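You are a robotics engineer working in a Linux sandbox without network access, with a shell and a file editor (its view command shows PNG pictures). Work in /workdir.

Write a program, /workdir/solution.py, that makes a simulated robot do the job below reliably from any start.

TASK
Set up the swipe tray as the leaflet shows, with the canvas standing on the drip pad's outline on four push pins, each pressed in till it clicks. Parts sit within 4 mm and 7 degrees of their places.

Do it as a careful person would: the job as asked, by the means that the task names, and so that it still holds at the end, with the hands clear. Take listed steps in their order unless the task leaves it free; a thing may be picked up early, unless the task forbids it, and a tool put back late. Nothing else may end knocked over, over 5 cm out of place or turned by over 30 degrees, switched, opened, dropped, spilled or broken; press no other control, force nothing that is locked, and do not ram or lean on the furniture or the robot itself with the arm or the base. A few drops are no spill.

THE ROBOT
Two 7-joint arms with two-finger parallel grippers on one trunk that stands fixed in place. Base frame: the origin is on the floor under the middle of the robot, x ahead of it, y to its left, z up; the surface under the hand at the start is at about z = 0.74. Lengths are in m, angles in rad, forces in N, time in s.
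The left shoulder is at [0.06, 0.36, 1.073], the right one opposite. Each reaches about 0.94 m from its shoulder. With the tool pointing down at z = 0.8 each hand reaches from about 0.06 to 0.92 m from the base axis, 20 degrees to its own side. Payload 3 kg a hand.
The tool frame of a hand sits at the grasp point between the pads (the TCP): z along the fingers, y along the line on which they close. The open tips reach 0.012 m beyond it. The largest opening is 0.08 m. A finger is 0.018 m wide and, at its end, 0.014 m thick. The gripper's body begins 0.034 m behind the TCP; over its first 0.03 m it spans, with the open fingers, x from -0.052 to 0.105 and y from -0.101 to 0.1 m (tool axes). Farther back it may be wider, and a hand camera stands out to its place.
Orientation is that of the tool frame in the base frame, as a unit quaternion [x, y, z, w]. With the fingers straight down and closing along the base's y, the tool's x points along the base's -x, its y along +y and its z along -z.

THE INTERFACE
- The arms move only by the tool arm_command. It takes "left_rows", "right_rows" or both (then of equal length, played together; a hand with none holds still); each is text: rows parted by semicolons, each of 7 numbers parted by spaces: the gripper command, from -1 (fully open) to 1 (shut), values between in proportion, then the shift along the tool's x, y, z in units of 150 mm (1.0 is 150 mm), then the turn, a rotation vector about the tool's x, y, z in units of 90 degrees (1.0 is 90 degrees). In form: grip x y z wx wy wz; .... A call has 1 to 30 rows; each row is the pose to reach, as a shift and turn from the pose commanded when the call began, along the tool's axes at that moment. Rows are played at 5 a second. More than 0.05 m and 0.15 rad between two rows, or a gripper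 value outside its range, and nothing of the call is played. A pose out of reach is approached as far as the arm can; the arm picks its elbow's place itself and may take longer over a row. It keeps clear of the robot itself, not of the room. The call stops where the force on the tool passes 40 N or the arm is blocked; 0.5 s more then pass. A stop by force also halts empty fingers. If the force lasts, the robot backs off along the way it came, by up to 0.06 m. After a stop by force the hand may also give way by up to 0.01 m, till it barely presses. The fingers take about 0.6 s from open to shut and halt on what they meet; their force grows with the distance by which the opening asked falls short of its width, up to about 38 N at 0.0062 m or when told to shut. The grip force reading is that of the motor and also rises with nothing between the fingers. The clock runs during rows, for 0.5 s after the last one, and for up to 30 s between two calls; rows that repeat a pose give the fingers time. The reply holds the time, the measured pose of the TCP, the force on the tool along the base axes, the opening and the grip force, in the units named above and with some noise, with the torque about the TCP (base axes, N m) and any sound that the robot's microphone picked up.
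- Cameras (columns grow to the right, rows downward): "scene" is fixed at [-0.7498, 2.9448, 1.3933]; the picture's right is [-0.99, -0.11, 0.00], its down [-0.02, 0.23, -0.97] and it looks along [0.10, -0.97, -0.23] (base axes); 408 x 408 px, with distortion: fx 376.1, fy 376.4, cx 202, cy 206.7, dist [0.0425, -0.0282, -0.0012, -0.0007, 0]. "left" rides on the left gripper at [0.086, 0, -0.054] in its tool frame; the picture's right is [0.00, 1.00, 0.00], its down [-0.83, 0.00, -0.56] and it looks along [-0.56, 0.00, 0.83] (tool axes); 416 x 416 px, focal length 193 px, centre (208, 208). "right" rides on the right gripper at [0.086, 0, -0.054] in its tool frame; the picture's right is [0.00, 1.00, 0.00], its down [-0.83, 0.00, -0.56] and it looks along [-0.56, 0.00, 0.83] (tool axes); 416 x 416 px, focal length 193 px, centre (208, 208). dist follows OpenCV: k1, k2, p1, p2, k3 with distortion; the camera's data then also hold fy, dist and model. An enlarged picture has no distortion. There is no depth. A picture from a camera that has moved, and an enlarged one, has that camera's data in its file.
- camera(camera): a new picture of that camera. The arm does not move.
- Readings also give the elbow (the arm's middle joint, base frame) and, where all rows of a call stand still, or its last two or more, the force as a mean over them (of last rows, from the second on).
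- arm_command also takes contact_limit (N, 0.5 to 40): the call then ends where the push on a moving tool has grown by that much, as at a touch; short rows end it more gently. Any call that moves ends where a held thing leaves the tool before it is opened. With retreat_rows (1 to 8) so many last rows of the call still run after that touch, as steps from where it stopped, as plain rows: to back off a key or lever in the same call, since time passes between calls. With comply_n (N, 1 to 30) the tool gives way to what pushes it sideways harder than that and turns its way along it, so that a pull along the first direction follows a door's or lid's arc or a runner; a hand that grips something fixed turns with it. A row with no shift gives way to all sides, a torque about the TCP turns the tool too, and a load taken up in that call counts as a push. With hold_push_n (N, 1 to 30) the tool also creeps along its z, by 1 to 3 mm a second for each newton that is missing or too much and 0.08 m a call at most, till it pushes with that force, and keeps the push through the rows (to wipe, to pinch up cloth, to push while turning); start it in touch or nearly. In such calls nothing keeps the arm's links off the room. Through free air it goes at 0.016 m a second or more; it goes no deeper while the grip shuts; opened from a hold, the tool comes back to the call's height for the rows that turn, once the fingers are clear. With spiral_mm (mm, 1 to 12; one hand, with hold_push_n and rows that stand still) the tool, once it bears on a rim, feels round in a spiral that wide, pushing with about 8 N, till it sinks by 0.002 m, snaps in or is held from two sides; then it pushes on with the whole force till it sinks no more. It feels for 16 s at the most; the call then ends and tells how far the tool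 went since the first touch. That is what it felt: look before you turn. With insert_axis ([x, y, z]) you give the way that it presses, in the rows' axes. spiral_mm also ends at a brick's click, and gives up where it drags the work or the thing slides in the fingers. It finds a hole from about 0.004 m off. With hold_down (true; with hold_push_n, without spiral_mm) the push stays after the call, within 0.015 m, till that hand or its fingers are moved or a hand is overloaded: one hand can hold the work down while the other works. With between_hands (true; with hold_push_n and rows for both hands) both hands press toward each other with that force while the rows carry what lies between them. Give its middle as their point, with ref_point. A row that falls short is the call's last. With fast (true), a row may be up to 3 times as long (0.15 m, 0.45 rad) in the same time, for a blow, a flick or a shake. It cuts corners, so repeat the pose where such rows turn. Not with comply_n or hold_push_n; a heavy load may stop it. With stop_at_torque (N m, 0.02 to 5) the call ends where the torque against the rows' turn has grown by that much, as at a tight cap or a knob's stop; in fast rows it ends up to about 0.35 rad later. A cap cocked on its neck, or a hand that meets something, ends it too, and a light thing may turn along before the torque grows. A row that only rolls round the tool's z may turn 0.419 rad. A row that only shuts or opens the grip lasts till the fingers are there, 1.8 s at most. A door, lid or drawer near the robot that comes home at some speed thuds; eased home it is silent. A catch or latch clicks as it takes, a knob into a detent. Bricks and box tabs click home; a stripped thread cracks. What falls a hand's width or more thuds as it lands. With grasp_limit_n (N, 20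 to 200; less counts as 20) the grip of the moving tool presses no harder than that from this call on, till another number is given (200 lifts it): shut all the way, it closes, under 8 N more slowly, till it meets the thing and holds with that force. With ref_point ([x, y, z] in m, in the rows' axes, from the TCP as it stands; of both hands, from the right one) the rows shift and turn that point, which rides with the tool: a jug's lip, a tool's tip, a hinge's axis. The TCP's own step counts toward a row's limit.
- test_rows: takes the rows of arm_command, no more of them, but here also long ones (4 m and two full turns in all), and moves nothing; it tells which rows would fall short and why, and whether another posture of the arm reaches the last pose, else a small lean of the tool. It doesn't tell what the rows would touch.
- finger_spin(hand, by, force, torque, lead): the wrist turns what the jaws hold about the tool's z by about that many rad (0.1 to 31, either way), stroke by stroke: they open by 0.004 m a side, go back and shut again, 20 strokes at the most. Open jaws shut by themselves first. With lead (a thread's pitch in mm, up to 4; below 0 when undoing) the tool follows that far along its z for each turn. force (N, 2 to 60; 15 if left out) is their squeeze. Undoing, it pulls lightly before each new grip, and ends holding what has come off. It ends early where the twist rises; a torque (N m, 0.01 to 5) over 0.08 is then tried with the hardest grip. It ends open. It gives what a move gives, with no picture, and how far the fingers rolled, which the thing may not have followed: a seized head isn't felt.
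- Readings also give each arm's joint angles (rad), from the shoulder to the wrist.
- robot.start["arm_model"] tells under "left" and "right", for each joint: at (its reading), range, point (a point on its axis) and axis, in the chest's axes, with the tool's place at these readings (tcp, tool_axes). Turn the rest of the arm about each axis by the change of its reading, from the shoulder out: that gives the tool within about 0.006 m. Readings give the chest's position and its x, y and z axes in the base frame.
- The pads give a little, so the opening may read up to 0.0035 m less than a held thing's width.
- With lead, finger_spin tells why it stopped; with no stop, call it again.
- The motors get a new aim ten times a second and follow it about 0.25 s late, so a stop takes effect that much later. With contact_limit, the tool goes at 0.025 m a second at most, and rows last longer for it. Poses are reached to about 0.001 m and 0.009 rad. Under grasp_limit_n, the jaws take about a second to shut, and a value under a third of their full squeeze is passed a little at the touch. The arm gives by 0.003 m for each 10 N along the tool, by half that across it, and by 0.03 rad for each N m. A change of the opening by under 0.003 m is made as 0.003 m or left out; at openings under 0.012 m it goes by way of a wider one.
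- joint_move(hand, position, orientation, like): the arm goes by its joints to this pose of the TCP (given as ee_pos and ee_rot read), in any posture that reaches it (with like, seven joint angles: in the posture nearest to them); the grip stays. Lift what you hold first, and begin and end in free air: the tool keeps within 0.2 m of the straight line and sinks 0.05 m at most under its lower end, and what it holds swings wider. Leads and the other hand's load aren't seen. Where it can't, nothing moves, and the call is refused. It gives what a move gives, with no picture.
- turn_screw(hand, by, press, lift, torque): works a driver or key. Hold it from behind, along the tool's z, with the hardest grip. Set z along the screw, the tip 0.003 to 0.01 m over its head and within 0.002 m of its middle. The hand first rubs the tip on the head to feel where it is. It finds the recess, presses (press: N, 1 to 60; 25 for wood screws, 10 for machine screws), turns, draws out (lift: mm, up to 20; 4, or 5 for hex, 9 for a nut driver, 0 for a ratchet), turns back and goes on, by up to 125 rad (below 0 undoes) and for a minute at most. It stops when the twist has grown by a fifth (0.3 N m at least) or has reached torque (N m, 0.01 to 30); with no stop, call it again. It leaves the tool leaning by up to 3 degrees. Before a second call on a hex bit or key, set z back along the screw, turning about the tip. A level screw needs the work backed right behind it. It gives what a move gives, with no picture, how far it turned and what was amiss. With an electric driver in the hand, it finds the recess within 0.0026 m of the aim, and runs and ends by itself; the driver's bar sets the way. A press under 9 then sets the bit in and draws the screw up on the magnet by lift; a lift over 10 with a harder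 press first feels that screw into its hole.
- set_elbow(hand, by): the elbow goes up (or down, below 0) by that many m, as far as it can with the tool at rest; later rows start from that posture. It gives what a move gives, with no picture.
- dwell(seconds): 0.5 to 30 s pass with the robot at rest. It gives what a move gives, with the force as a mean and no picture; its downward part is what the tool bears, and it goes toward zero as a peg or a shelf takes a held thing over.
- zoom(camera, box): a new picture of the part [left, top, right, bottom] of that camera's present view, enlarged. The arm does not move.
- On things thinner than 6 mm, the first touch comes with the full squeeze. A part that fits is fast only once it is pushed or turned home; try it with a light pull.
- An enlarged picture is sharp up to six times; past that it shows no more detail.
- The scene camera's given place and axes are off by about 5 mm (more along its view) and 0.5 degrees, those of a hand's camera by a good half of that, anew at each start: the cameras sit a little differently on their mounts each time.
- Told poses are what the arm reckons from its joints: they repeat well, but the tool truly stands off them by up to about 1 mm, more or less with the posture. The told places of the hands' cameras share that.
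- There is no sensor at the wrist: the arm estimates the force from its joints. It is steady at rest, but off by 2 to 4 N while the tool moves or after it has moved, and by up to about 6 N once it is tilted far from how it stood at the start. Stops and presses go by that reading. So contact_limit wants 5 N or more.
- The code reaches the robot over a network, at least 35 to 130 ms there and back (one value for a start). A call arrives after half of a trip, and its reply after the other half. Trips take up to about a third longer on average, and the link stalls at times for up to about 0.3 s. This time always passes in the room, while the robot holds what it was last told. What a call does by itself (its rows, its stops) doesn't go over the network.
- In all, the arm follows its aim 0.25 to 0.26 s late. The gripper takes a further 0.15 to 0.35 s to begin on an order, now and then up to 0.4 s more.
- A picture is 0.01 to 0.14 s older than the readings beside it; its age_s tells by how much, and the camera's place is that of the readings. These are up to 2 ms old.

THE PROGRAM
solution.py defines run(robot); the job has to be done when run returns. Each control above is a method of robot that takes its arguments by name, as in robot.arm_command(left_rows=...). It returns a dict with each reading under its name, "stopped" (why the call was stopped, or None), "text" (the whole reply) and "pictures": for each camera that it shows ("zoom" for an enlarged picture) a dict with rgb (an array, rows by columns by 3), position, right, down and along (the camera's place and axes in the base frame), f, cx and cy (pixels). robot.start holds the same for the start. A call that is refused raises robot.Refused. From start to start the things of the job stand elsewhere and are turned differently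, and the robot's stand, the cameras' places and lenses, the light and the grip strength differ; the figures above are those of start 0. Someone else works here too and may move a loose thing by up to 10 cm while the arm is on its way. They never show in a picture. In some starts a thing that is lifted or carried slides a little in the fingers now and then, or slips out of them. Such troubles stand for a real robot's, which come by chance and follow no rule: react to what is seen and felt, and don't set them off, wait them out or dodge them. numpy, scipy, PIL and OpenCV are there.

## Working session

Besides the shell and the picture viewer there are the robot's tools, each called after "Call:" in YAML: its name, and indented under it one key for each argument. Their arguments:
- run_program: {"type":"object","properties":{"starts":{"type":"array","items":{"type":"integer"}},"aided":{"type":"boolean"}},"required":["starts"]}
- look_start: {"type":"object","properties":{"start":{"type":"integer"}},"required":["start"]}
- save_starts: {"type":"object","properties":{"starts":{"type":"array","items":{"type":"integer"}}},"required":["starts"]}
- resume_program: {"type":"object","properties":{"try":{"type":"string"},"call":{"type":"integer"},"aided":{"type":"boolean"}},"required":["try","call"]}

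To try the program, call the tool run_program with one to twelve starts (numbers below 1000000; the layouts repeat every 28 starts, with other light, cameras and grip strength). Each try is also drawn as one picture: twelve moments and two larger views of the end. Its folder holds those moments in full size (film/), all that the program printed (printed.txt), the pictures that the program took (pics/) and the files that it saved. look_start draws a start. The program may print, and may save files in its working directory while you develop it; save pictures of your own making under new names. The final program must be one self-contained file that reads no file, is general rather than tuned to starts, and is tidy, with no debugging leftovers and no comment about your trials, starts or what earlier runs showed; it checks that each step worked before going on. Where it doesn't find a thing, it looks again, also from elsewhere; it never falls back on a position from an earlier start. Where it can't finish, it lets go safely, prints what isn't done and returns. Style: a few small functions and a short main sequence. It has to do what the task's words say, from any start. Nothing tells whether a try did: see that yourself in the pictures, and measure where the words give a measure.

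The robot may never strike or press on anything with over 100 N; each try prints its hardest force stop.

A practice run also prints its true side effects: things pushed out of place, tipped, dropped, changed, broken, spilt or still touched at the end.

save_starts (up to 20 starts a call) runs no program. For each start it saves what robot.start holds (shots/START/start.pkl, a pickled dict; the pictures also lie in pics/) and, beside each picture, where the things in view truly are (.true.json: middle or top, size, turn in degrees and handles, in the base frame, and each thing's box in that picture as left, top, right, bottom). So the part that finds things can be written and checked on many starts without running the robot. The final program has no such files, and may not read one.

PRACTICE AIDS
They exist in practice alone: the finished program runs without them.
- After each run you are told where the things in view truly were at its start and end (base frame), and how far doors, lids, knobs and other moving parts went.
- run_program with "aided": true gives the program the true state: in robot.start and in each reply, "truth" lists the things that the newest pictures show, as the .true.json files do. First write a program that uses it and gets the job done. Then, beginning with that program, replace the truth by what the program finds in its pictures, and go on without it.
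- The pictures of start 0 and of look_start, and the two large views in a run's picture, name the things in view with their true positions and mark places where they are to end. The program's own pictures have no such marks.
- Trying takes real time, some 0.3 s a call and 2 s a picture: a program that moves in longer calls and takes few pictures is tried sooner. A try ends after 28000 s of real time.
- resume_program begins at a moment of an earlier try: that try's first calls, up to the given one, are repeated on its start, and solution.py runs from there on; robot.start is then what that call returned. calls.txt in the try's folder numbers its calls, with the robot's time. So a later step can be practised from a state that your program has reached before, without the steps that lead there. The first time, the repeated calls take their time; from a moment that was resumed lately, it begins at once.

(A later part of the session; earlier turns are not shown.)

```bash
cd /workdir && cat dev/p4_arm.py dev/p4b_ground.py dev/p5_things.py
```

```text
# ---------------------------------------------------------------- the arms

HIGH_POSTURE = np.array([0, 0, 0, 1.9, 0, 1.2, 0])


class Chain:
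    """The kinematics of one arm, for many postures at once."""

    def __init__(self, model, chest):
        self.zero = np.array(model["at"])
        self.low, self.high = np.array(model["range"]).T
        self.low[3] = 0.55
        self.points = np.array(model["point"]) + chest
        self.axes = unit(model["axis"])
        axes = Rotation.from_matrix(np.array(model["tool_axes"]).T).as_matrix()
        self.tool = pose(np.array(model["tcp"]) + chest, axes)

    def forward(self, postures):
        """The tool's poses, and a point on each joint's axis with that axis."""
        frame = np.tile(np.eye(4), (len(postures), 1, 1))
        points, axes = [], []
        for point, axis, by in zip(self.points, self.axes, (postures - self.zero).T):
            points.append(frame[:, :3, :3] @ point + frame[:, :3, 3])
            axes.append(frame[:, :3, :3] @ axis)
            cross = np.cross(np.eye(3), axis)
            joint = np.tile(np.eye(4), (len(postures), 1, 1))
            joint[:, :3, :3] += np.sin(by)[:, None, None] * cross + (1 - np.cos(by))[:, None, None] * (cross @ cross)
            joint[:, :3, 3] = point - joint[:, :3, :3] @ point
            frame = frame @ joint
        return frame @ self.tool, np.stack(points, 1), np.stack(axes, 1)

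    def solve(self, goals, seeds, steps=40):
        """Postures for the goal poses, found from the seeds, and whether each reaches its goal."""
        postures = np.array(seeds, float)
        middle, half = (self.low + self.high) / 2, (self.high - self.low) / 2
        for left in range(steps, -1, -1):
            tools, points, axes = self.forward(postures)
            spin = Rotation.from_matrix(goals[..., :3, :3] @ tools[:, :3, :3].transpose(0, 2, 1)).as_rotvec()
            error = np.concatenate([goals[..., :3, 3] - tools[:, :3, 3], 0.3 * spin], 1)
            if not left:
                return postures, np.linalg.norm(error, axis=1) < 0.001
            jacobian = np.concatenate([np.cross(axes, tools[:, None, :3, 3] - points), 0.3 * axes], 2)
            ease = -0.25 * ((postures - middle) / half) ** 7 * (left > 3)
            error -= np.einsum("nji,nj->ni", jacobian, ease)
            weights = np.linalg.solve(jacobian.transpose(0, 2, 1) @ jacobian + 2e-4 * np.eye(6), error[..., None])
            change = (jacobian @ weights)[..., 0] + ease
            change /= np.maximum(1, np.abs(change).max(1, keepdims=True) / 0.35)
            postures = np.clip(postures + change, self.low + 0.08, self.high - 0.08)


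class Arm:
    """One arm with its gripper and camera, moved in base coordinates."""

    def __init__(self, robot, side):
        self.robot, self.side, self.sign = robot, side, 1 if side == "left" else -1
        self.chain = Chain(robot.start["arm_model"][side], np.array(robot.start["chest position"]))
        self.mount, self.balance = np.eye(4), 1
        self.opening = 0.08
        self.held = self.hold = self.dropped = None
        self.clicked = False
        self.read(robot.start)
        self.camera = inverse(self.tool) @ View(robot.start["pictures"][side], self.mount).told

    def read(self, reply):
        self.clicked |= "snap" in reply["text"] or "click" in reply["text"]
        axes = Rotation.from_quat(reply[self.side + "_ee_rot"]).as_matrix()
        self.tool = pose(reply[self.side + "_ee_pos"], axes)
        self.width = reply[self.side + "_grip_width"]
        self.force = np.array(reply[self.side + "_wrist_force"])
        self.posture = np.array(reply[self.side + "_joint angles"])
        if self.held:
            self.held.frame = self.tool @ self.hold
            if self.width < 0.002 or "left the tool" in reply["text"]:
                note('SLIP', self.held.name, self.held.frame, self.tool)
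                self.dropped, self.held = self.held, None
                raise Trouble(f"the {self.dropped.name} has slipped out")
        return reply["stopped"]

    def rows(self, poses, openings=None):
        openings = [self.opening] * len(poses) if openings is None else openings
        scale = np.repeat([0.15, np.pi / 2], 3)
        rows = [[1 - opening / 0.04, *(untwist(inverse(self.tool) @ frame) / scale)]
                for frame, opening in zip(poses, openings)]
        return "; ".join(" ".join(f"{value:.5f}" for value in row) for row in rows)

    def play(self, poses, openings=None, **options):
        """Run through the poses; tells why the arm was stopped, if it was."""
        openings = [self.opening] * len(poses) if openings is None else openings
        for first in range(0, len(poses), 30):
            part = slice(first, first + 30)
            rows = self.rows(poses[part], openings[part])
            self.opening = openings[part][-1]
            stopped = self.read(self.robot.arm_command(**{self.side + "_rows": rows}, **options))
            if stopped:
                return stopped
        return None

    def move(self, goal, step=0.04, **options):
        return self.play(between(self.tool, goal, step), **options)

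    def grip(self, opening, **options):
        self.play([self.tool], [opening], **options)
        return self.width

    def take(self, thing, frame):
        """Note that a thing rides in the fingers, now at that frame."""
        self.held, self.hold, thing.frame = thing, inverse(self.tool) @ frame, frame

    def swing(self, goal, posture, halvings=2):
        """Go by the joints to a pose in that posture; a way that is refused is tried in halves."""
        quaternion = Rotation.from_matrix(goal[:3, :3]).as_quat()
        try:
            self.read(self.robot.joint_move(hand=self.side, position=goal[:3, 3].tolist(),
                                            orientation=quaternion.tolist(), like=posture.tolist()))
        except self.robot.Refused:
            if not halvings:
                return self.reach(goal, metres=0.02)
            half = (self.posture + posture) / 2
            self.swing(self.chain.forward(half[None])[0][0], half, halvings - 1)
            self.swing(goal, posture, halvings - 1)

    def zoom(self, point, radius):
        """An enlarged picture of a ball round a point."""
        local = apply(inverse(self.tool @ self.camera @ self.mount), point)
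        depth = max(local[2], 0.02)
        half = int(np.clip(193 * radius * np.linalg.norm(local) / depth ** 2, 35, 208))
        u, v = np.clip(208 + 193 * local[:2] / depth, half, 416 - half).astype(int).tolist()
        reply = self.robot.zoom(camera=self.side, box=[u - half, v - half, u + half, v + half])
        view = View(reply["pictures"]["zoom"], self.mount, self.balance)
        view.hide_hand(self.tool, self.width)
        return view

    def aimed(self, point, distance, yaw, lean):
        """The tool's pose that sees a point clear of the fingers, the line of sight leaning by lean."""
        axes = turn(Z, yaw) @ turn(Y, 17 - lean) @ DOWN
        sight = turn(Z, yaw) @ turn(Y, -lean) @ -Z
        return pose(point - distance * sight - axes @ self.camera[:3, 3], axes)

    def postures(self, goals, ground):
        """The easiest posture for each goal and its cost, which is endless where there is none."""
        seeds = np.array([self.posture] + [[0, 0, 0, 2, 0, 1, roll] for roll in (-2.6, -0.8, 1)])
        found, reached = self.chain.solve(np.repeat(goals, len(seeds), 0), np.tile(seeds, (len(goals), 1)))
        strain = (2 * found - self.chain.low - self.chain.high) / (self.chain.high - self.chain.low)
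        costs = 2 * (strain ** 12).sum(1) + 0.3 * (found[:, [2, 4]] ** 2).sum(1) ** 0.5
        costs += 0.1 * np.linalg.norm(found - self.posture, axis=1)
        costs = np.where(reached & ground.clears(self.links(found), 8, 0.008), costs, np.inf).reshape(len(goals), -1)
        return found.reshape(len(goals), -1, 7)[np.arange(len(goals)), costs.argmin(1)], costs.min(1)

    def links(self, postures):
        """Points round the forearm and the wrist."""
        joints = self.chain.forward(postures)[1]
        centres = np.linspace(joints[:, 3], joints[:, 4], 6, axis=1)
        ball = 0.07 * unit(grid(*[(-1, 0, 1)] * 3))
        return (centres[:, :, None] + ball).reshape(len(postures), -1, 3)

    def bulk(self):
        """Points all over the hand and what it holds."""
        load = apply(self.hold, self.held.model.shell) if self.held else np.zeros((0, 3))
        return np.concatenate([*hand_points(round(self.width, 2)), load])

    def go(self, goals, ground, efforts=0):
        """Travel to the handiest of the goals."""
        goals = np.array(goals)
        postures, costs = self.postures(goals, ground)
        costs = np.where(ground.clears(carried(goals, self.bulk()), 2, 0), costs + efforts, np.inf)
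        if not np.isfinite(costs.min()):
            raise OutOfReach(f"the {self.side} arm does not reach that far")
        self.travel(goals[costs.argmin()], postures[costs.argmin()], ground)

    def crossing(self, ends, postures, ground):
        """The two ends of a way, raised until the arm can swing between them over all things; None if it cannot."""
        ends, postures = np.array(ends), np.array(postures)
        for level in ends[:, 2, 3].min() + mm(0, 20, 45, 80, 130, 190, 260, 340):
            raised = np.array([shifted(end, max(level - end[2, 3], 0) * Z) for end in ends])
            found, reached = self.chain.solve(raised, postures)
            reached &= raised[:, 2, 3] > ends[:, 2, 3]
            ends[reached], postures[reached] = raised[reached], found[reached]
            way = np.linspace(*postures, 40)
            swept = np.concatenate([carried(self.chain.forward(way)[0], self.bulk()), self.links(way)], 1)
            if ground.clears(swept, 16, 0.016).all():
                return ends, postures[1]
        return None

    def travel(self, goal, posture, ground):
        """Go to the goal over the top of all things: up, across by the joints, and down."""
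        for halts in ([], [HIGH_POSTURE]):
            postures = np.array([self.posture, *halts, posture])
            ends = [self.tool, *self.chain.forward(postures)[0][1:-1], goal]
            legs = [self.crossing(ends[k:k + 2], postures[k:k + 2], ground) for k in range(len(ends) - 1)]
            if all(legs):
                break
        else:
            raise OutOfReach(f"the {self.side} arm finds no free way")
        for (start, end), posture in legs:
            self.reach(start, metres=0.02)
            self.swing(end, posture)
        self.reach(goal)

    def skimming(self, tools, ground):
        """The heights at which these poses let the hand and its load pass closely over all things."""
        points = carried(tools, self.bulk())
        return tools[:, 2, 3] + (ground.height(points, 8) - points[..., 2]).max(1) + 0.008 + self.held.model.radius / 10

    def hovering(self, tool, ground):
        return shifted(tool, (self.skimming(tool[None], ground)[0] - tool[2, 3]) * Z)

    def low_way(self, goal, posture, ground, via):
        """The harm that a fall could do on a low way by a via point, and the way's poses and rough postures."""
        corners = np.array([self.tool[:3, 3], via, goal[:3, 3]])
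        marks = np.r_[0, np.cumsum(np.linalg.norm(np.diff(corners, axis=0), axis=1) + 1e-6)]
        spins = Rotation.from_matrix(self.chain.forward(np.linspace(self.posture, posture, 11))[0][:, :3, :3])
        count = int(max(marks[-1] / 0.01, 160 * (spins[:-1].inv() * spins[1:]).magnitude().max())) + 2
        postures = np.linspace(self.posture, posture, count)
        tools = self.chain.forward(postures)[0]
        tools[0], tools[-1] = self.tool, goal
        tools[:, :3, 3] = np.transpose([np.interp(np.linspace(0, marks[-1], count), marks, along) for along in corners.T])
        ramps = 0.008 * np.maximum(np.abs(np.arange(count) - np.arange(count)[:, None]) - 1, 0)
        tools[:, 2, 3] = (self.skimming(tools, ground) - ramps).max(1)
        load = carried(tools @ self.hold, self.held.model.hull)
        falls = load[..., 2].min(1) - ground.height(load).mean(1)
        brink = np.exp(-np.maximum(load[..., 0].mean(1) - ground.edge, 0) / 0.06)
        return np.sum((falls + 0.01) ** 2 * (1 + 5 * brink)) + 0.01 * marks[-1], tools, postures

    def carry(self, goal, posture, ground):
        """Take the load to just above its goal, low over the table and away from its edge, where a fall does least."""
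        start, way = self.tool[:3, 3], goal[:3, 3] - self.tool[:3, 3]
        vias = [start + part * way + aside * unit(np.cross(way, Z))
                for part, aside in grid((0.2, 0.5, 0.8), mm(*range(-160, 161, 40)))]
        hover = self.hovering(goal, ground)
        for _, tools, postures in sorted((self.low_way(goal, posture, ground, via) for via in vias), key=lambda w: w[0])[:8]:
            postures, reached = self.chain.solve(tools, postures, steps=15)
            if reached.all() and ground.clears(self.links(postures), 8, 0.008).all():
                self.reach(tools[0])
                halts = [tools[0], *tools[2:-1:2], tools[-1], hover]
                note('carry', len(tools), np.array([tools[:, 2, 3].min(), tools[:, 2, 3].max(), goal[2, 3], hover[2, 3]]))
                if self.play([row for pair in zip(halts, halts[1:]) for row in between(*pair, degrees=8.4)]):
                    raise Trouble(f"the {self.side} hand has met something on its way")
                break
        if apart(self.tool, hover, 0.01, 5):
            note('carry by joints', self.tool, hover)
            self.travel(hover, posture, ground)

    def reach(self, goal, metres=0.003, **options):
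        """Move straight to the goal, which has to be reached."""
        for _ in range(2):
            if apart(self.tool, goal, 0.002, 0.9) and self.move(goal, **options):
                break
        if apart(self.tool, goal, metres, 750 * metres):
            raise Trouble(f"the {self.side} hand was held up")


# ---------------------------------------------------------------- room to move

@functools.cache
def hand_points(opening):
    fingers, body = hand_blocks(opening)
    return skin_of(fingers, 0.004), skin_of(body, 0.01)


def carried(frames, points):
    return points @ frames[:, :3, :3].transpose(0, 2, 1) + frames[:, None, :3, 3]


def opening_for(width, margin):
    return np.minimum(width + (1.5 * margin + 4) / 1000, 0.08)


class Ground:
    """A map of the height of all things, in cells of 1 mm, widened by several margins (mm)."""
    CORNER, SIZE = np.array([0.0, -1.0]), np.array([1300, 2000])

    def __init__(self, things, table, edge):
        self.table, self.edge, heights = table, edge, np.full(self.SIZE, table, np.float32)
        for thing in things:
            points = apply(thing.frame, thing.model.skin).astype(np.float32)
            np.maximum.at(heights, self.cells(points), points[:, 2])
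        self.layers = {}
        for margin in range(1, 17):
            shape = cv2.MORPH_RECT if margin % 2 else cv2.MORPH_CROSS
            heights = cv2.dilate(heights, cv2.getStructuringElement(shape, (3, 3)))
            if margin in (2, 4, 8, 16):
                self.layers[margin] = heights

    def cells(self, points):
        cells = np.clip(((points[..., :2] - self.CORNER) * 1000).astype(int), 0, self.SIZE - 1)
        return cells[..., 0], cells[..., 1]

    def height(self, points, margin=2):
        return self.layers[margin][self.cells(points)]

    def clears(self, points, margin, above):
        return (points[..., 2] > self.height(points, margin) + above).all(-1)

    def room(self, tools, widths):
        """For each pose of a hand round a thing that wide: the margin left to its fingers, 0 if none."""
        fingers, body = hand_points(0)
        sides = np.sign(fingers[:, 1:2]) / 2
        room = np.zeros(len(tools), int)
        for trying in np.array_split(np.arange(len(tools)), len(tools) // 500 + 1):
            for margin in (2, 4, 8):
                spread = opening_for(widths[trying], margin)[:, None] * tools[trying, :3, 1]
                trying = trying[self.clears(carried(tools[trying], fingers) + sides * spread[:, None], margin, 0.0015)]
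                trying = trying[self.clears(carried(tools[trying], body), 2 * margin, margin / 500)]
                room[trying] = margin
        return room


# ---------------------------------------------------------------- the things of the job
# The board's frame has its origin in the middle of the pad's outline, with the wells toward +x.

TABLE, BOARD_TOP, TRAY_FLOOR, TABLE_EDGE = -12.8, -3.8, -0.8, -150
PAINTS = {"white": (190, 190, 190), "copper": (148, 82, 42), "teal": (18, 85, 108),
          "navy": (21, 30, 58), "umber": (56, 38, 24), "yellow": (190, 167, 10)}
WELLS = {colour: (143.5, 150 - 60 * k) for k, colour in enumerate(PAINTS)}
SLOT, TUBE = (0, 158), (0, -158)
CARD_HOLDER, STYLUS_HOLDER = (190, -265), (188, -361)
SOCKETS = [(168, y) for y in (234, 281, 328, 375)]
HOLES = [(x, y) for x in (-86.5, 86.5) for y in (-61, 61)]

OUTLINE = (rectangle((-81.1, 81.1), (-107.1, 107.1), 0), line_of(dark), 0.0022)
PAD = Model([Block((-90, 90), (-130, 130), (-1, 0))], marks=[OUTLINE])
BOARD = Model(
    [Block((-107, 223), (-410, 410), (TABLE, BOARD_TOP)), Block((-97, 183), (-190, 190), (BOARD_TOP, TRAY_FLOOR)),
     Block((-92, 92), (-130, 130), (TRAY_FLOOR, 0)),
     *[Block((x - 2, x + 2), (-190, 190), (0, 12)) for x in (-95, 181)],
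     *[Block((-97, 183), (y - 2, y + 2), (0, 12)) for y in (-188, 188)],
     Block((-40, 40), (152.5, 163.5), (0, 22)), Lathe((0, 10), (45, 10), at=TUBE),
     Block((181, 197), (-292, -238), (BOARD_TOP, 12)), Lathe((BOARD_TOP, 10), (41, 10), at=STYLUS_HOLDER),
     *[Lathe((0, 21.5), (14, 21.5), (14, 24.3), (0, 24.3), at=well) for well in WELLS.values()],
     *[Lathe((BOARD_TOP, 12.7), (9, 12.7), at=socket) for socket in SOCKETS]],
    marks=[OUTLINE,
           (polyline(mm((-88, 130, 0), (92.5, 130, 0), (92.5, -130, 0), (-88, -130, 0))), edge_of(bluish), 0),
           (rectangle((-107, 223), (-410, 410), BOARD_TOP, 0.016), edge_of(wooden), 0),
           (joined(*[ring(0.0229, 0.013, 16, mm(*well)) for well in WELLS.values()]), line_of(bright), 0.002)])
HOLE = Model([Block((-5, 5), (-5, 5), (-1, 0))], marks=[(ring(0.005, 0, 32), line_of(dark), 0.001)])
LEAFLET = Model([Ridge((-152, 42), (-212, 212), (0, 266))], marks=[
    (polygon(mm((-147, -210, 0), (-147, 210, 0), (0, 210, 265), (0, -210, 265)), 0.016), edge_of(bright), 0)])
LIMITS = Model([Block((-400, 400), (y - 2, y + 2), (699, 700)) for y in (-780, 900)])


class Part(Model):
    """A model of something to be handled.

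    It rests on a level floor at its tilts, the handiest first, or stands at its perches on the board, and it is
    to end on one of its seats. Its loose grasps only serve to get it out of a tight place. A sighting that
    scores above sure is taken without looking further."""

    def __init__(self, *looks, tint, tilts, grasps, loose=(), perches=(), seats=(), round=True, squeeze=200, sure=0.55):
        super().__init__(*looks)
        self.tint, self.tilts, self.round, self.squeeze = tint, tilts, round, squeeze
        self.perches, self.seats, self.sure = perches, seats, sure
        self.attitudes = np.concatenate([self.resting(tilt, 20 if self.radius < 0.04 else 10) for tilt in tilts])
        self.spins = np.array(turned(np.eye(4), range(0, 360, 15) if round else [0]))
        self.grasps, self.widths, self.efforts = map(np.array, zip(*[self.centred(*grasp) for grasp in [*grasps, *loose]]))
        self.firm = np.arange(len(self.grasps)) < len(grasps)

    def resting(self, tilt, step):
        """The part's frames at rest on the origin with that tilt, in every direction."""
        axes = turn(Y, tilt)
        frame = pose(-np.min(self.skin @ axes[2]) * Z, axes)
        return np.array(turned(frame, [0] if self.round and tilt % 180 == 0 else range(0, 360, step)))

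    def pitched(self, degrees):
        """The easiest firm grasps that lie at this angle to the part's axis, and their width."""
        chosen = self.firm & (np.abs(self.grasps[:, 2, 2] + np.cos(np.radians(degrees))) < 0.001)
        chosen &= self.efforts == self.efforts[chosen].min()
        return self.grasps[chosen], self.widths[chosen].max()

    def centred(self, tool, effort):
        """A grasp set midway on what lies between its pads, with the width of that."""
        x, y, z = apply(inverse(tool), self.skin).T
        y = y[(np.abs(x) < 0.009) & (np.abs(y) < 0.04) & (z > -0.008) & (z < 0.011)]
        return tool @ pose((y.min() + y.max()) / 2 * Y), np.ptp(y), effort


class Thing:
    """Something on the table, by its model and its frame."""

    def __init__(self, name, model, frame):
        self.name, self.model, self.frame = name, model, frame

    @property
    def place(self):
        return self.frame[:3, 3]

    @property
    def tilt(self):
        return angle(self.frame[:3, 2], Z)


def grasps_at(points, pitches, backs, rolls=(0,), yaw=0, effort=0):
    """Tool poses on points of a part with their effort: pitched, rolled, and drawn back by some mm."""
    return [(pose(mm(*point), turn(Z, yaw) @ turn(Y, pitch) @ DOWN @ turn(Z, roll)) @ pose(mm(0, 0, -back)),
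             effort + (back / 12) ** 2 + (back / 11) ** 6)
            for point, pitch, back, roll in itertools.product(points, pitches, backs, rolls)]


def along_z(*heights):
    return [(0, 0, height) for height in heights]


def spares_point(tool):
    """Whether the pads of a hand that grips a pin stay off its point."""
    x, y, z = apply(inverse(tool), mm(0, 0, -21.5))
    return abs(x) > 0.012 or abs(y) < 0.011 or z > 0.014


SIDEWAYS = (-120, -105, -90, -75, -60, 60, 75, 90, 105, 120)
PIN_HEAD = ((-11.5, 12.35), (-9.65, 12.35), (-6, 6), (3.5, 6), (7.4, 11.05), (10.35, 11.05), (11.5, 0.2))
PIN = Part([Lathe(*PIN_HEAD), Lathe((-21.5, 0.1), (-18, 1.1), (-11, 1.1))], edge_of(green), tint=green,
           tilts=(41, 94, 180), perches=[pose(mm(*socket, 20.5)) for socket in SOCKETS],
           grasps=grasps_at(along_z(8.9), (0, -5, 5, *range(10, 131, 10), *range(-130, 0, 10)), (0, 6.5))
           + grasps_at(along_z(-10.5), range(90, 271, 10), (4, 7.5), effort=0.5),
           loose=[grasp for grasp in grasps_at(along_z(0, -8, 8), SIDEWAYS, (7, 10.3, 14.2, 16.7), range(-75, 91, 15))
                  if spares_point(grasp[0])])
CARD = Part([Rounded((-2, 2), (-32.5, 32.5), (22.5, 34.7), radius=2), Block((-0.6, 0.6), (-35, 35), (-38, 21))],
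            edge_of(red), tint=red, tilts=(88,), round=False, seats=turned(pose(mm(*SLOT, 38)), (-90, 90)),
            perches=[slot @ pose(mm(0, along, 0)) for along in sorted(range(-66, 67, 6), key=abs)
                     for slot in (pose(mm(*CARD_HOLDER, BOARD_TOP + 38)), pose(mm(*SLOT, 38), turn(Z, 90)))],
            grasps=grasps_at([(0, y, 29) for y in (0, -20, 20)], (0, *range(-45, 46, 10)), (0,), (0, 180), yaw=90)
            + grasps_at(along_z(29), (*range(30, 131, 10), *range(-130, -29, 10)), (5, 8.5, 10, 11, 12.5), (0, 180),
                        effort=5))
STYLUS = Part([Lathe((-65, 1), (-50, 4.35), (47.7, 4.35), (54.2, 1.4), (57, 1.4), (58, 3), (61, 4), (64, 2.6), (65, 0.2))],
              edge_of(purple), tint=purple, tilts=(90,), perches=[pose(mm(*STYLUS_HOLDER, 61.2))],
              seats=[pose(mm(*TUBE, 65))],
              grasps=grasps_at(along_z(35, 15), range(-90, 91, 10), (0, 9.5)),
              loose=grasps_at(along_z(40, 20, 0, -20, -40), SIDEWAYS, (5, 9.5, 10.8)))


def pot_model(paint, well):
    tint = painted(np.float32(paint))

    def cue(inner, middle, outer):
        return np.maximum(0.6 * (tint(inner) - tint(outer)), any_edge(inner, middle, outer))

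    return Part([Lathe((-22.5, 17.7), (18, 23.2), (18.1, 25), (22.4, 25), (22.5, 22.2))], cue,
                tint=tint, tilts=(0, 80, 180), squeeze=20, sure=0.78,
                seats=[pose(mm(*well, TRAY_FLOOR + 22.5))], grasps=grasps_at(along_z(20), range(0, 360, 10), (0, 5)),
                loose=grasps_at(along_z(0), range(0, 360, 20), (5, 11, 16)) + grasps_at(along_z(20, -15), SIDEWAYS, (11, 16))
                + grasps_at(along_z(0), (-100, -90, -80, 80, 90, 100), (5, 13, 20), (90,)))


POTS = {f"{colour} pot": pot_model(paint, WELLS[colour]) for colour, paint in PAINTS.items()}
TRAY_PARTS = {**POTS, "card": CARD, "stylus": STYLUS}


@functools.cache
def canvas_model(pinned):
    """The canvas with pins in these holes. Its z axis points out of its back, its x axis along its length."""
    pins = [Lathe(*np.add(PIN_HEAD, (20, 0)), at=hole) for hole in pinned]
    solids = [Block((-101.5, 101.5), (-76, 76), (-8.5, 8.5)), *pins]
    walls = [*[Block((-101.5, 101.5), ys, (-8.5, 8.5)) for ys in ((-76, -50), (50, 76))],
             *[Block(xs, (-76, 76), (-8.5, 8.5)) for xs in ((-101.5, -75.5), (75.5, 101.5))],
             Block((-101.5, 101.5), (-76, 76), (-8.5, -6.5)), *pins]
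    marks = [(rectangle((-96.5, 96.5), (-71, 71), 8.5), edge_of(wooden), 0),
             (rectangle((-75.5, 75.5), (-50, 50), 8.5, 0.004), edge_of(bluish), 0),
             *[(ring(0.005, 0.0085, 12, mm(*hole)), line_of(dark), 0.001) for hole in HOLES if hole not in pinned]]
    grasps = grasps_at(grid((-88.5, 88.5), (0, -20, 20), (0,)), (0,), (8,), (0, 180), yaw=90, effort=0.3)
    grasps += grasps_at(grid((0, -40, 40), (-63, 63), (0,)), (0,), (8,), (0, 180))
    part = Part(solids, any_edge, marks, walls, tint=lambda rgb: 1 - np.abs(wooden(rgb)), round=False, grasps=grasps,
                tilts=(0, 180) if len(pinned) == len(HOLES) else (0,), sure=0.35)
    part.widths += 0.004
    return part


def fingertips():
    """The edges of the two open finger pads that the hand's own camera sees."""
    edges = [((8.8, 41.5, 10.25), (8.8, 47.5, 10.25), Z), ((8.8, 49.4, -3), (8.8, 49.4, 8), Y),
             ((-8.8, 41.5, -4.8), (-8.8, 46.5, -4.8), -Z), ((-8.8, 40.1, -3.5), (-8.8, 40.1, 0.5), -Y)]
    lines = [(np.linspace(mm(*start), mm(*end), 6) * mirror, np.tile(np.cross(out * mirror, X), (6, 1)))
             for start, end, out in edges for mirror in ([1, 1, 1], [1, -1, 1])]
    return Model([Block((-9, 9), (-50, 50), (-5, 10))], marks=[(joined(*lines), edge_of(dark), 0)])


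FINGERTIPS = fingertips()


def solve_mount(pad, views, tool, fingers):
    """The true place of a camera on its mount, the pad's frame and the misfit, from views of the pad and the fingers."""
    mount = np.eye(4)
    for reach in mm(12, 8, 5, 3, 2, 1.5):
        found = []
        for view in views + [fingers]:
            view.frame = view.told @ mount
            if view is fingers:
                points, normals, offsets, weights = observe(FINGERTIPS, tool, view, min(reach, 0.008))
                moves, weights = np.zeros((len(points), 6)), 400 * weights
            else:
                points, normals, offsets, weights = observe(PAD, pad, view, reach)
                moves = levers(points, normals, pad)
            turns = levers(points, normals, view.frame) @ np.kron(np.eye(2), view.frame[:3, :3])
            found.append((np.c_[-turns, moves], offsets, weights))
        rows, offsets, weights = joined(*found)
        change = robust_solve(rows, offsets, weights, max(reach, 0.003), np.r_[FREE, LEVEL])
        mount, pad = mount @ twist(change[:6]), nudged(pad, change[6:])
    return mount, pad, np.sqrt(np.average((offsets - rows @ change) ** 2, weights=weights + 1e-9))
```

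```bash
cd /workdir && cat dev/p6_scene.py
```

```text
# ---------------------------------------------------------------- finding things

STANDPOINTS = ((0, 5), (-60, 25), (50, 25), (-20, 35), (-100, 20))
ZONES = [(75, -300), (75, 0), (75, 300)]
FAR_ZONES = [(75, -600), (75, 600)]


class Scene:
    """The two arms and what is known of the table: the board, the leaflets, loose parts and parts that are set."""

    def __init__(self, robot):
        self.arms = self.left, self.right = Arm(robot, "left"), Arm(robot, "right")
        self.board = Thing("board", BOARD, pose((0.48, 0, 0.753)))
        self.leaflets, self.loose, self.set = [], [], []
        self.pinned, self.unclicked = (), []
        self.empty, self.spurned, self.awkward = [], [], []
        self.lost_at = {}
        self.focus, self.touched = None, False
        self.clutter = 0.27

    def missing(self):
        """The name, model and number of the parts that are still to be found."""
        parts = [("canvas", canvas_model(self.pinned), 1), ("pin", PIN, len(HOLES) - len(self.pinned)),
                 *[(name, model, 1) for name, model in TRAY_PARTS.items()]]
        return [(name, model, count - len(self.named(name))) for name, model, count in parts
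                if count > len(self.named(name))]

    def lose(self, thing):
        """Take a part off the map, and note where to look for it first."""
        for things in (self.loose, self.set):
            if thing in things and not self.holder(thing):
                things.remove(thing)
                self.lost_at[thing.name] = thing.place

    def zone_for(self, name):
        """The zone of the table in which a missing part most likely is."""
        if name not in self.lost_at:
            return ZONES[0] if name in TRAY_PARTS else ZONES[2]
        x, y, _ = 1000 * apply(inverse(self.board.frame), self.lost_at[name])
        return 75 if x > -50 else -50, 150 * round(y / 150)

    def named(self, name):
        return [thing for thing in self.loose + self.set if thing.name == name]

    def find(self, name):
        if not self.named(name):
            raise Trouble(f"the {name} is not to be found")
        return self.named(name)[0]

    def feet(self):
        """The places of the pins that sit in the canvas."""
        return [apply(canvas.frame, mm(*hole, 20)) for canvas in self.named("canvas") for hole in self.pinned]

    def finish(self, thing):
        if thing in self.loose:
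            self.loose.remove(thing)
            self.set.append(thing)

    def at(self, x, y, z=0):
        return apply(self.board.frame, mm(x, y, z))

    def move_board(self, frame):
        for thing in self.standing():
            if apply(thing.frame, thing.model.hull)[:, 2].min() > self.at(0, 0, TABLE + 5)[2]:
                thing.frame = frame @ inverse(self.board.frame) @ thing.frame
        self.board.frame = frame

    def holder(self, thing):
        return next((arm for arm in self.arms if arm.held is thing), None)

    def standing(self):
        return [thing for thing in self.loose + self.set if not self.holder(thing)]

    def floor(self, things=(), clutter=0):
        limits = Thing("limits", LIMITS, self.board.frame)
        edge, _, table = self.at(TABLE_EDGE, 0, TABLE)
        return Ground([self.board, limits, *self.leaflets, *things], table + clutter, edge)

    def ground(self):
        """The map of all things, raised to the clutter's height while they are not known."""
        return self.floor(self.standing(), self.clutter)

    def around(self, thing):
        """The map of all things but one."""
        return self.floor([other for other in self.standing() if other is not thing])

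    def arms_for(self, thing):
        """Both arms, the nearer one first."""
        return self.arms if apply(inverse(self.board.frame), thing.place)[1] > -0.12 else self.arms[::-1]

    def other(self, arm):
        return self.right if arm is self.left else self.left

    def park(self, arm):
        """Put an arm out of the way, where its camera has the board in view."""
        goals = [arm.aimed(self.at(30, 0, 60), 0.65, -arm.sign * yaw, 52) for yaw in (70, 60, 80)]
        if all(apart(arm.tool, goal, 0.06, 9) for goal in goals):
            arm.go(goals, self.ground(), np.arange(3))

    def use(self, arm):
        """Make way for an arm; gives the ground for it to move over."""
        self.park(self.other(arm))
        return self.ground()

    def watch(self, arm, point, radius):
        """A picture of a place near an arm, taken by the other one."""
        view = self.other(arm).zoom(point, radius)
        view.trust = 3
        view.hide_hand(arm.tool, arm.width)
        view.hide(apply(arm.tool, hand_blocks(0)[1][-1].surface(0.03)))
        view.hide(arm.links(arm.posture[None])[0])
        return view

    def mask(self, view, spared=()):
        """Hide in a view the things whose place is known."""
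        for thing in self.leaflets + self.loose + self.set:
            if thing not in spared:
                view.hide(apply(thing.frame, thing.model.hull))
        return view


def glance(scene, arm, point, radius, distance, standpoint):
    """A picture of a place from a standpoint (yaw, lean), or from the nearest that the arm can take."""
    arm = scene.other(arm) if arm.held and arm.held.name == "canvas" else arm
    offers = grid((0, -20, 20, -45, 45), (0, 12)) + standpoint
    goals = [arm.aimed(point, distance, arm.sign * yaw, lean) for yaw, lean in offers]
    arm.go(goals, scene.use(arm), np.abs(offers - standpoint).sum(1) / 10)
    return arm.zoom(point, radius)


def seek_board(old, view):
    """The board's frame in a view, however far it has been moved, and its agreement.

    A coarse search gives the heading; a fine one then tells each well from its neighbours."""
    starts = search(BOARD, turned(old, range(-15, 16, 3)), cube(8, 20, 0), [view], 0.006)[:4]
    coarse = best_of(slide(BOARD, start, view, (8, 5, 3)) for start in [old] + starts)
    start, = search(BOARD, [pose(old[:3, 3], coarse[0][:3, :3])], cube(3, 53, 0), [view], 0.0025)
    best = best_of([coarse, slide(BOARD, start, view, (4, 3))])
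    note('board', *best, coarse[1], best[0][:3, 3] - old[:3, 3], views=[view], model=BOARD)
    return best


def spot_board(scene):
    """The board's rough frame, from far."""
    for standpoint in STANDPOINTS:
        view = scene.mask(glance(scene, scene.left, scene.at(50, 0), 0.35, 0.5, standpoint))
        frame, agreement = seek_board(scene.board.frame, view)
        if agreement > 0.45:
            return frame
    raise Trouble("the swipe board is not to be seen")


def follow_board(scene):
    """Measure the board's place anew; what lies on it has gone along."""
    scene.move_board(spot_board(scene))
    views = [scene.mask(glance(scene, arm, scene.at(50, 0), 0.2, 0.36, (-45, 25))) for arm in scene.arms]
    frame, agreement = fit(BOARD, scene.board.frame, views, (5, 3, 2, 1.5), FLAT)
    note('board anew', frame, agreement, frame[:3, 3] - scene.board.place, views=views, model=BOARD)
    scene.move_board(frame)


def oversee(scene, arm):
    """Have the parked arm check that the board is in its place; None if it is not seen there.

    Otherwise gives its view, set right by the board, of what the other arm holds, if that is large enough to tell."""
    board, wide = scene.board.frame, scene.mask(scene.watch(arm, scene.at(50, 0), 0.33))
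    frame, agreement = seek_board(board, wide)
    if agreement < 0.4 or apart(frame, board, 0.005, 1):
        return None
    if arm.held.model.radius < 0.04:
        return []
    view = scene.watch(arm, arm.held.place, arm.held.model.radius + 0.012)
    view.frame = board @ inverse(fit(BOARD, frame, [wide], (3, 2.5, 2, 1.5))[0]) @ view.frame
    return [view]


def find_leaflets(scene):
    """Put the leaflets that stand behind the board on the map."""
    for standpoint in ((0, 35), (-20, 35), (15, 40)):
        view = glance(scene, scene.left, scene.at(380, 200, 80), 1, 0.56, standpoint)
        frames = [turned(pose(scene.at(x, y, TABLE)), range(-20, 21, 2)) for x, y in ((430, 0), (580, 480))]
        fits = [best_of(slide(LEAFLET, start, view, (12, 8, 6))
                        for start in search(LEAFLET, options, cube(8, 18, 0), [view], 0.008)) for options in frames]
        for frame, agreement in fits: note('leaflet', frame, agreement, views=[view], model=LEAFLET)
        scene.leaflets = [Thing("leaflet", LEAFLET, frame) for frame, agreement in fits if agreement > 0.5]
        if fits[0][1] > 0.6:
            scene.clutter = min(scene.clutter, 0.13)
            return
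    raise Trouble("the leaflet is not to be seen")


def calibrate(scene, arm):
    """Find how an arm's camera sits on its mount; gives the frame in which it then sees the pad."""
    for yaw in (0, 20, -20):
        views = [glance(scene, arm, scene.board.place, 0.15, distance, (yaw + by, lean))
                 for distance, by, lean in ((0.36, 0, 0), (0.3, -70, 38), (0.3, 50, 33))]
        arm.go([pose(scene.at(0, 0, 160), turn(Y, 40) @ DOWN)], scene.floor())
        fingers = arm.zoom(arm.tool[:3, 3], 0.06)
        fingers.free[:] = 1
        mount, pad, misfit = solve_mount(scene.board.frame, views, arm.tool, fingers)
        note('cal', untwist(mount), pad, misfit * 1000, views=views + [fingers], model=PAD)
        if misfit < 0.0012:
            white = np.nanmedian([view.colours(apply(pad, cube(20, 3, 0))) for view in views], (0, 1))
            arm.mount, arm.balance = mount, arm.balance * white.mean() / white
            return pad
    raise Trouble(f"the {arm.side} camera could not be set by the pad")


def sightings(scene, model, views, centre):
    """The frames at which a model seems to rest in the views of a zone, with their scores."""
    slack = max(0.003, model.radius / 14)
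    spots = centre + cube(1200 * slack, int(0.22 / slack), 0)
    spots[:, 2] = scene.floor([thing for thing in scene.standing() if thing.name == "canvas"]).height(spots)
    middle = np.mean(model.attitudes[:, 2, 3]) * Z
    tints = np.sort(np.nan_to_num([model.tint(view.colours(spots + middle, 1.5)) for view in views]), 0)[-2:]
    x, y, z = apply(inverse(scene.board.frame), spots).T
    keep = (tints[0] > 0.2) & (z < (0.042 if model.radius < 0.1 else 0.01))
    weights = np.sqrt(tints.mean(0)[keep]) * np.where((np.abs(y) < 0.19) & (x > 0.1) & (x < 0.18), 0.7, 1)[keep]
    spots = spots[keep]
    tiles = np.round((spots - centre)[:, :2] / (36 * slack)) @ [1, 100]
    found = []
    for tile, attitude in itertools.product(np.unique(tiles), model.attitudes):
        places = spots[tiles == tile]
        table = scores(model, shifted(attitude, places.mean(0)), places - places.mean(0), views, slack)
        table *= weights[tiles == tile]
        found += [(shifted(attitude, places[k]), table[k]) for k in np.argsort(-table)[:30]]
    for frame in [scene.board.frame @ home for home in (*model.perches, *model.seats)]:
        tint = np.nan_to_num([model.tint(view.colours(frame[:3, 3] + cube(4, 1), 1)) for view in views]).max(1)
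        weight = np.sqrt(max(np.sort(tint)[-2], 0))
        found.append((frame, weight * (scores(model, frame, cube(1.5, 1), views, slack).max() + 0.05)))
    return found


def odd_sightings(scene, model, views, place):
    """The frames at which a part that was lost at a place seems to lean on other things, with their scores."""
    spots = cube(5, 20, 6) + np.r_[place[:2], scene.at(0, 0, 30)[2]]
    tints = np.nan_to_num(np.fmin.reduce([model.tint(view.colours(spots, 1.5)) for view in views]))
    tints = ndimage.gaussian_filter(tints.reshape(41, 41, 13), model.radius / 0.02).ravel()
    spots = spots[np.argsort(-tints * np.exp(-np.sum((spots - place)[:, :2] ** 2, 1) / 0.1 ** 2))[:600]]
    frames = [pose(spots[0], axes) for axes in Rotation.random(200 if model.round else 900, 0).as_matrix()]
    frames = [fit(model, frame, views, (8, 6, 4, 3))[0] for frame in search(model, frames, spots - spots[0], views, 0.005)[:12]]
    return [(frame, scores(model, frame, cube(1.5, 1), views, 0.003).max()) for frame in frames]


def near(frame, places):
    return sum(np.linalg.norm(frame[:3, 3] - place) < 0.02 for place in places)


def distinct(scene, model, found, known):
    """The best sighting of each place that no known part takes, the best first; places that have disappointed count less."""
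    taken = [thing.place for thing in known] + scene.feet() * (model is PIN)
    found = [(frame, score * 0.8 ** near(frame, scene.empty)) for frame, score in found if not near(frame, taken)]
    peaks = []
    for frame, score in sorted(found, key=lambda entry: -entry[1]):
        if score > 0.2 and all(np.linalg.norm(frame[:3, 3] - other[:3, 3]) > 1.05 * model.radius for other, _ in peaks):
            peaks.append((frame, score))
    return peaks


def zone_views(scene, zone, standpoints):
    """Pictures of a zone of the table, from those of the standpoints that an arm can take."""
    arm, views = scene.right if zone[1] < 0 else scene.left, []
    for standpoint in standpoints:
        with contextlib.suppress(OutOfReach):
            views.append(scene.mask(glance(scene, arm, scene.at(*zone), 0.3, 0.46, standpoint), scene.named("canvas")))
    note('survey', zone, scene.board.frame, views=views)
    return views


def borne_out(scene, thing):
    with contextlib.suppress(Trouble):
        return bool(inspect(scene, thing))


def seek(scene, name, model, count, pictures):
    """Look for so many parts of a kind, from their likeliest zone outward. Doubtful sightings get a close look."""
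    likely, found, things = scene.zone_for(name), [], []
    looks = [(zone, STANDPOINTS[:3]) for zone in sorted({likely, *ZONES}, key=lambda zone: math.dist(zone, likely))]
    looks += [(likely, STANDPOINTS[2:]), *[(zone, STANDPOINTS[:3]) for zone in FAR_ZONES]]
    for number, (zone, standpoints) in enumerate(looks):
        if len(pictures(zone, standpoints)) > 1:
            found += sightings(scene, model, pictures(zone, standpoints), scene.at(*zone))
        if number == 1 and name in scene.lost_at and name != "canvas" and len(pictures(*looks[0])) > 1:
            found += odd_sightings(scene, model, pictures(*looks[0]), scene.lost_at[name])
        least = model.sure * (0.85 - 0.05 * number if number > 1 else 1)
        for frame, score in distinct(scene, model, found, things)[:count - len(things) + 3]:
            thing = Thing(name, model, frame)
            if score > least: note('found', name, number, frame, score)
            if score > model.sure or score > least and borne_out(scene, thing):
                things.append(thing)
            if len(things) == count:
                return things
    return things


def survey(scene):
    """Find the missing parts; the canvas first, as others may lie on it."""
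    pictures, things = functools.cache(functools.partial(zone_views, scene)), []
    for name, model, count in scene.missing():
        (scene.loose if name == "canvas" else things).extend(seek(scene, name, model, count, pictures))
    scene.loose += things
    scene.clutter = 0
```

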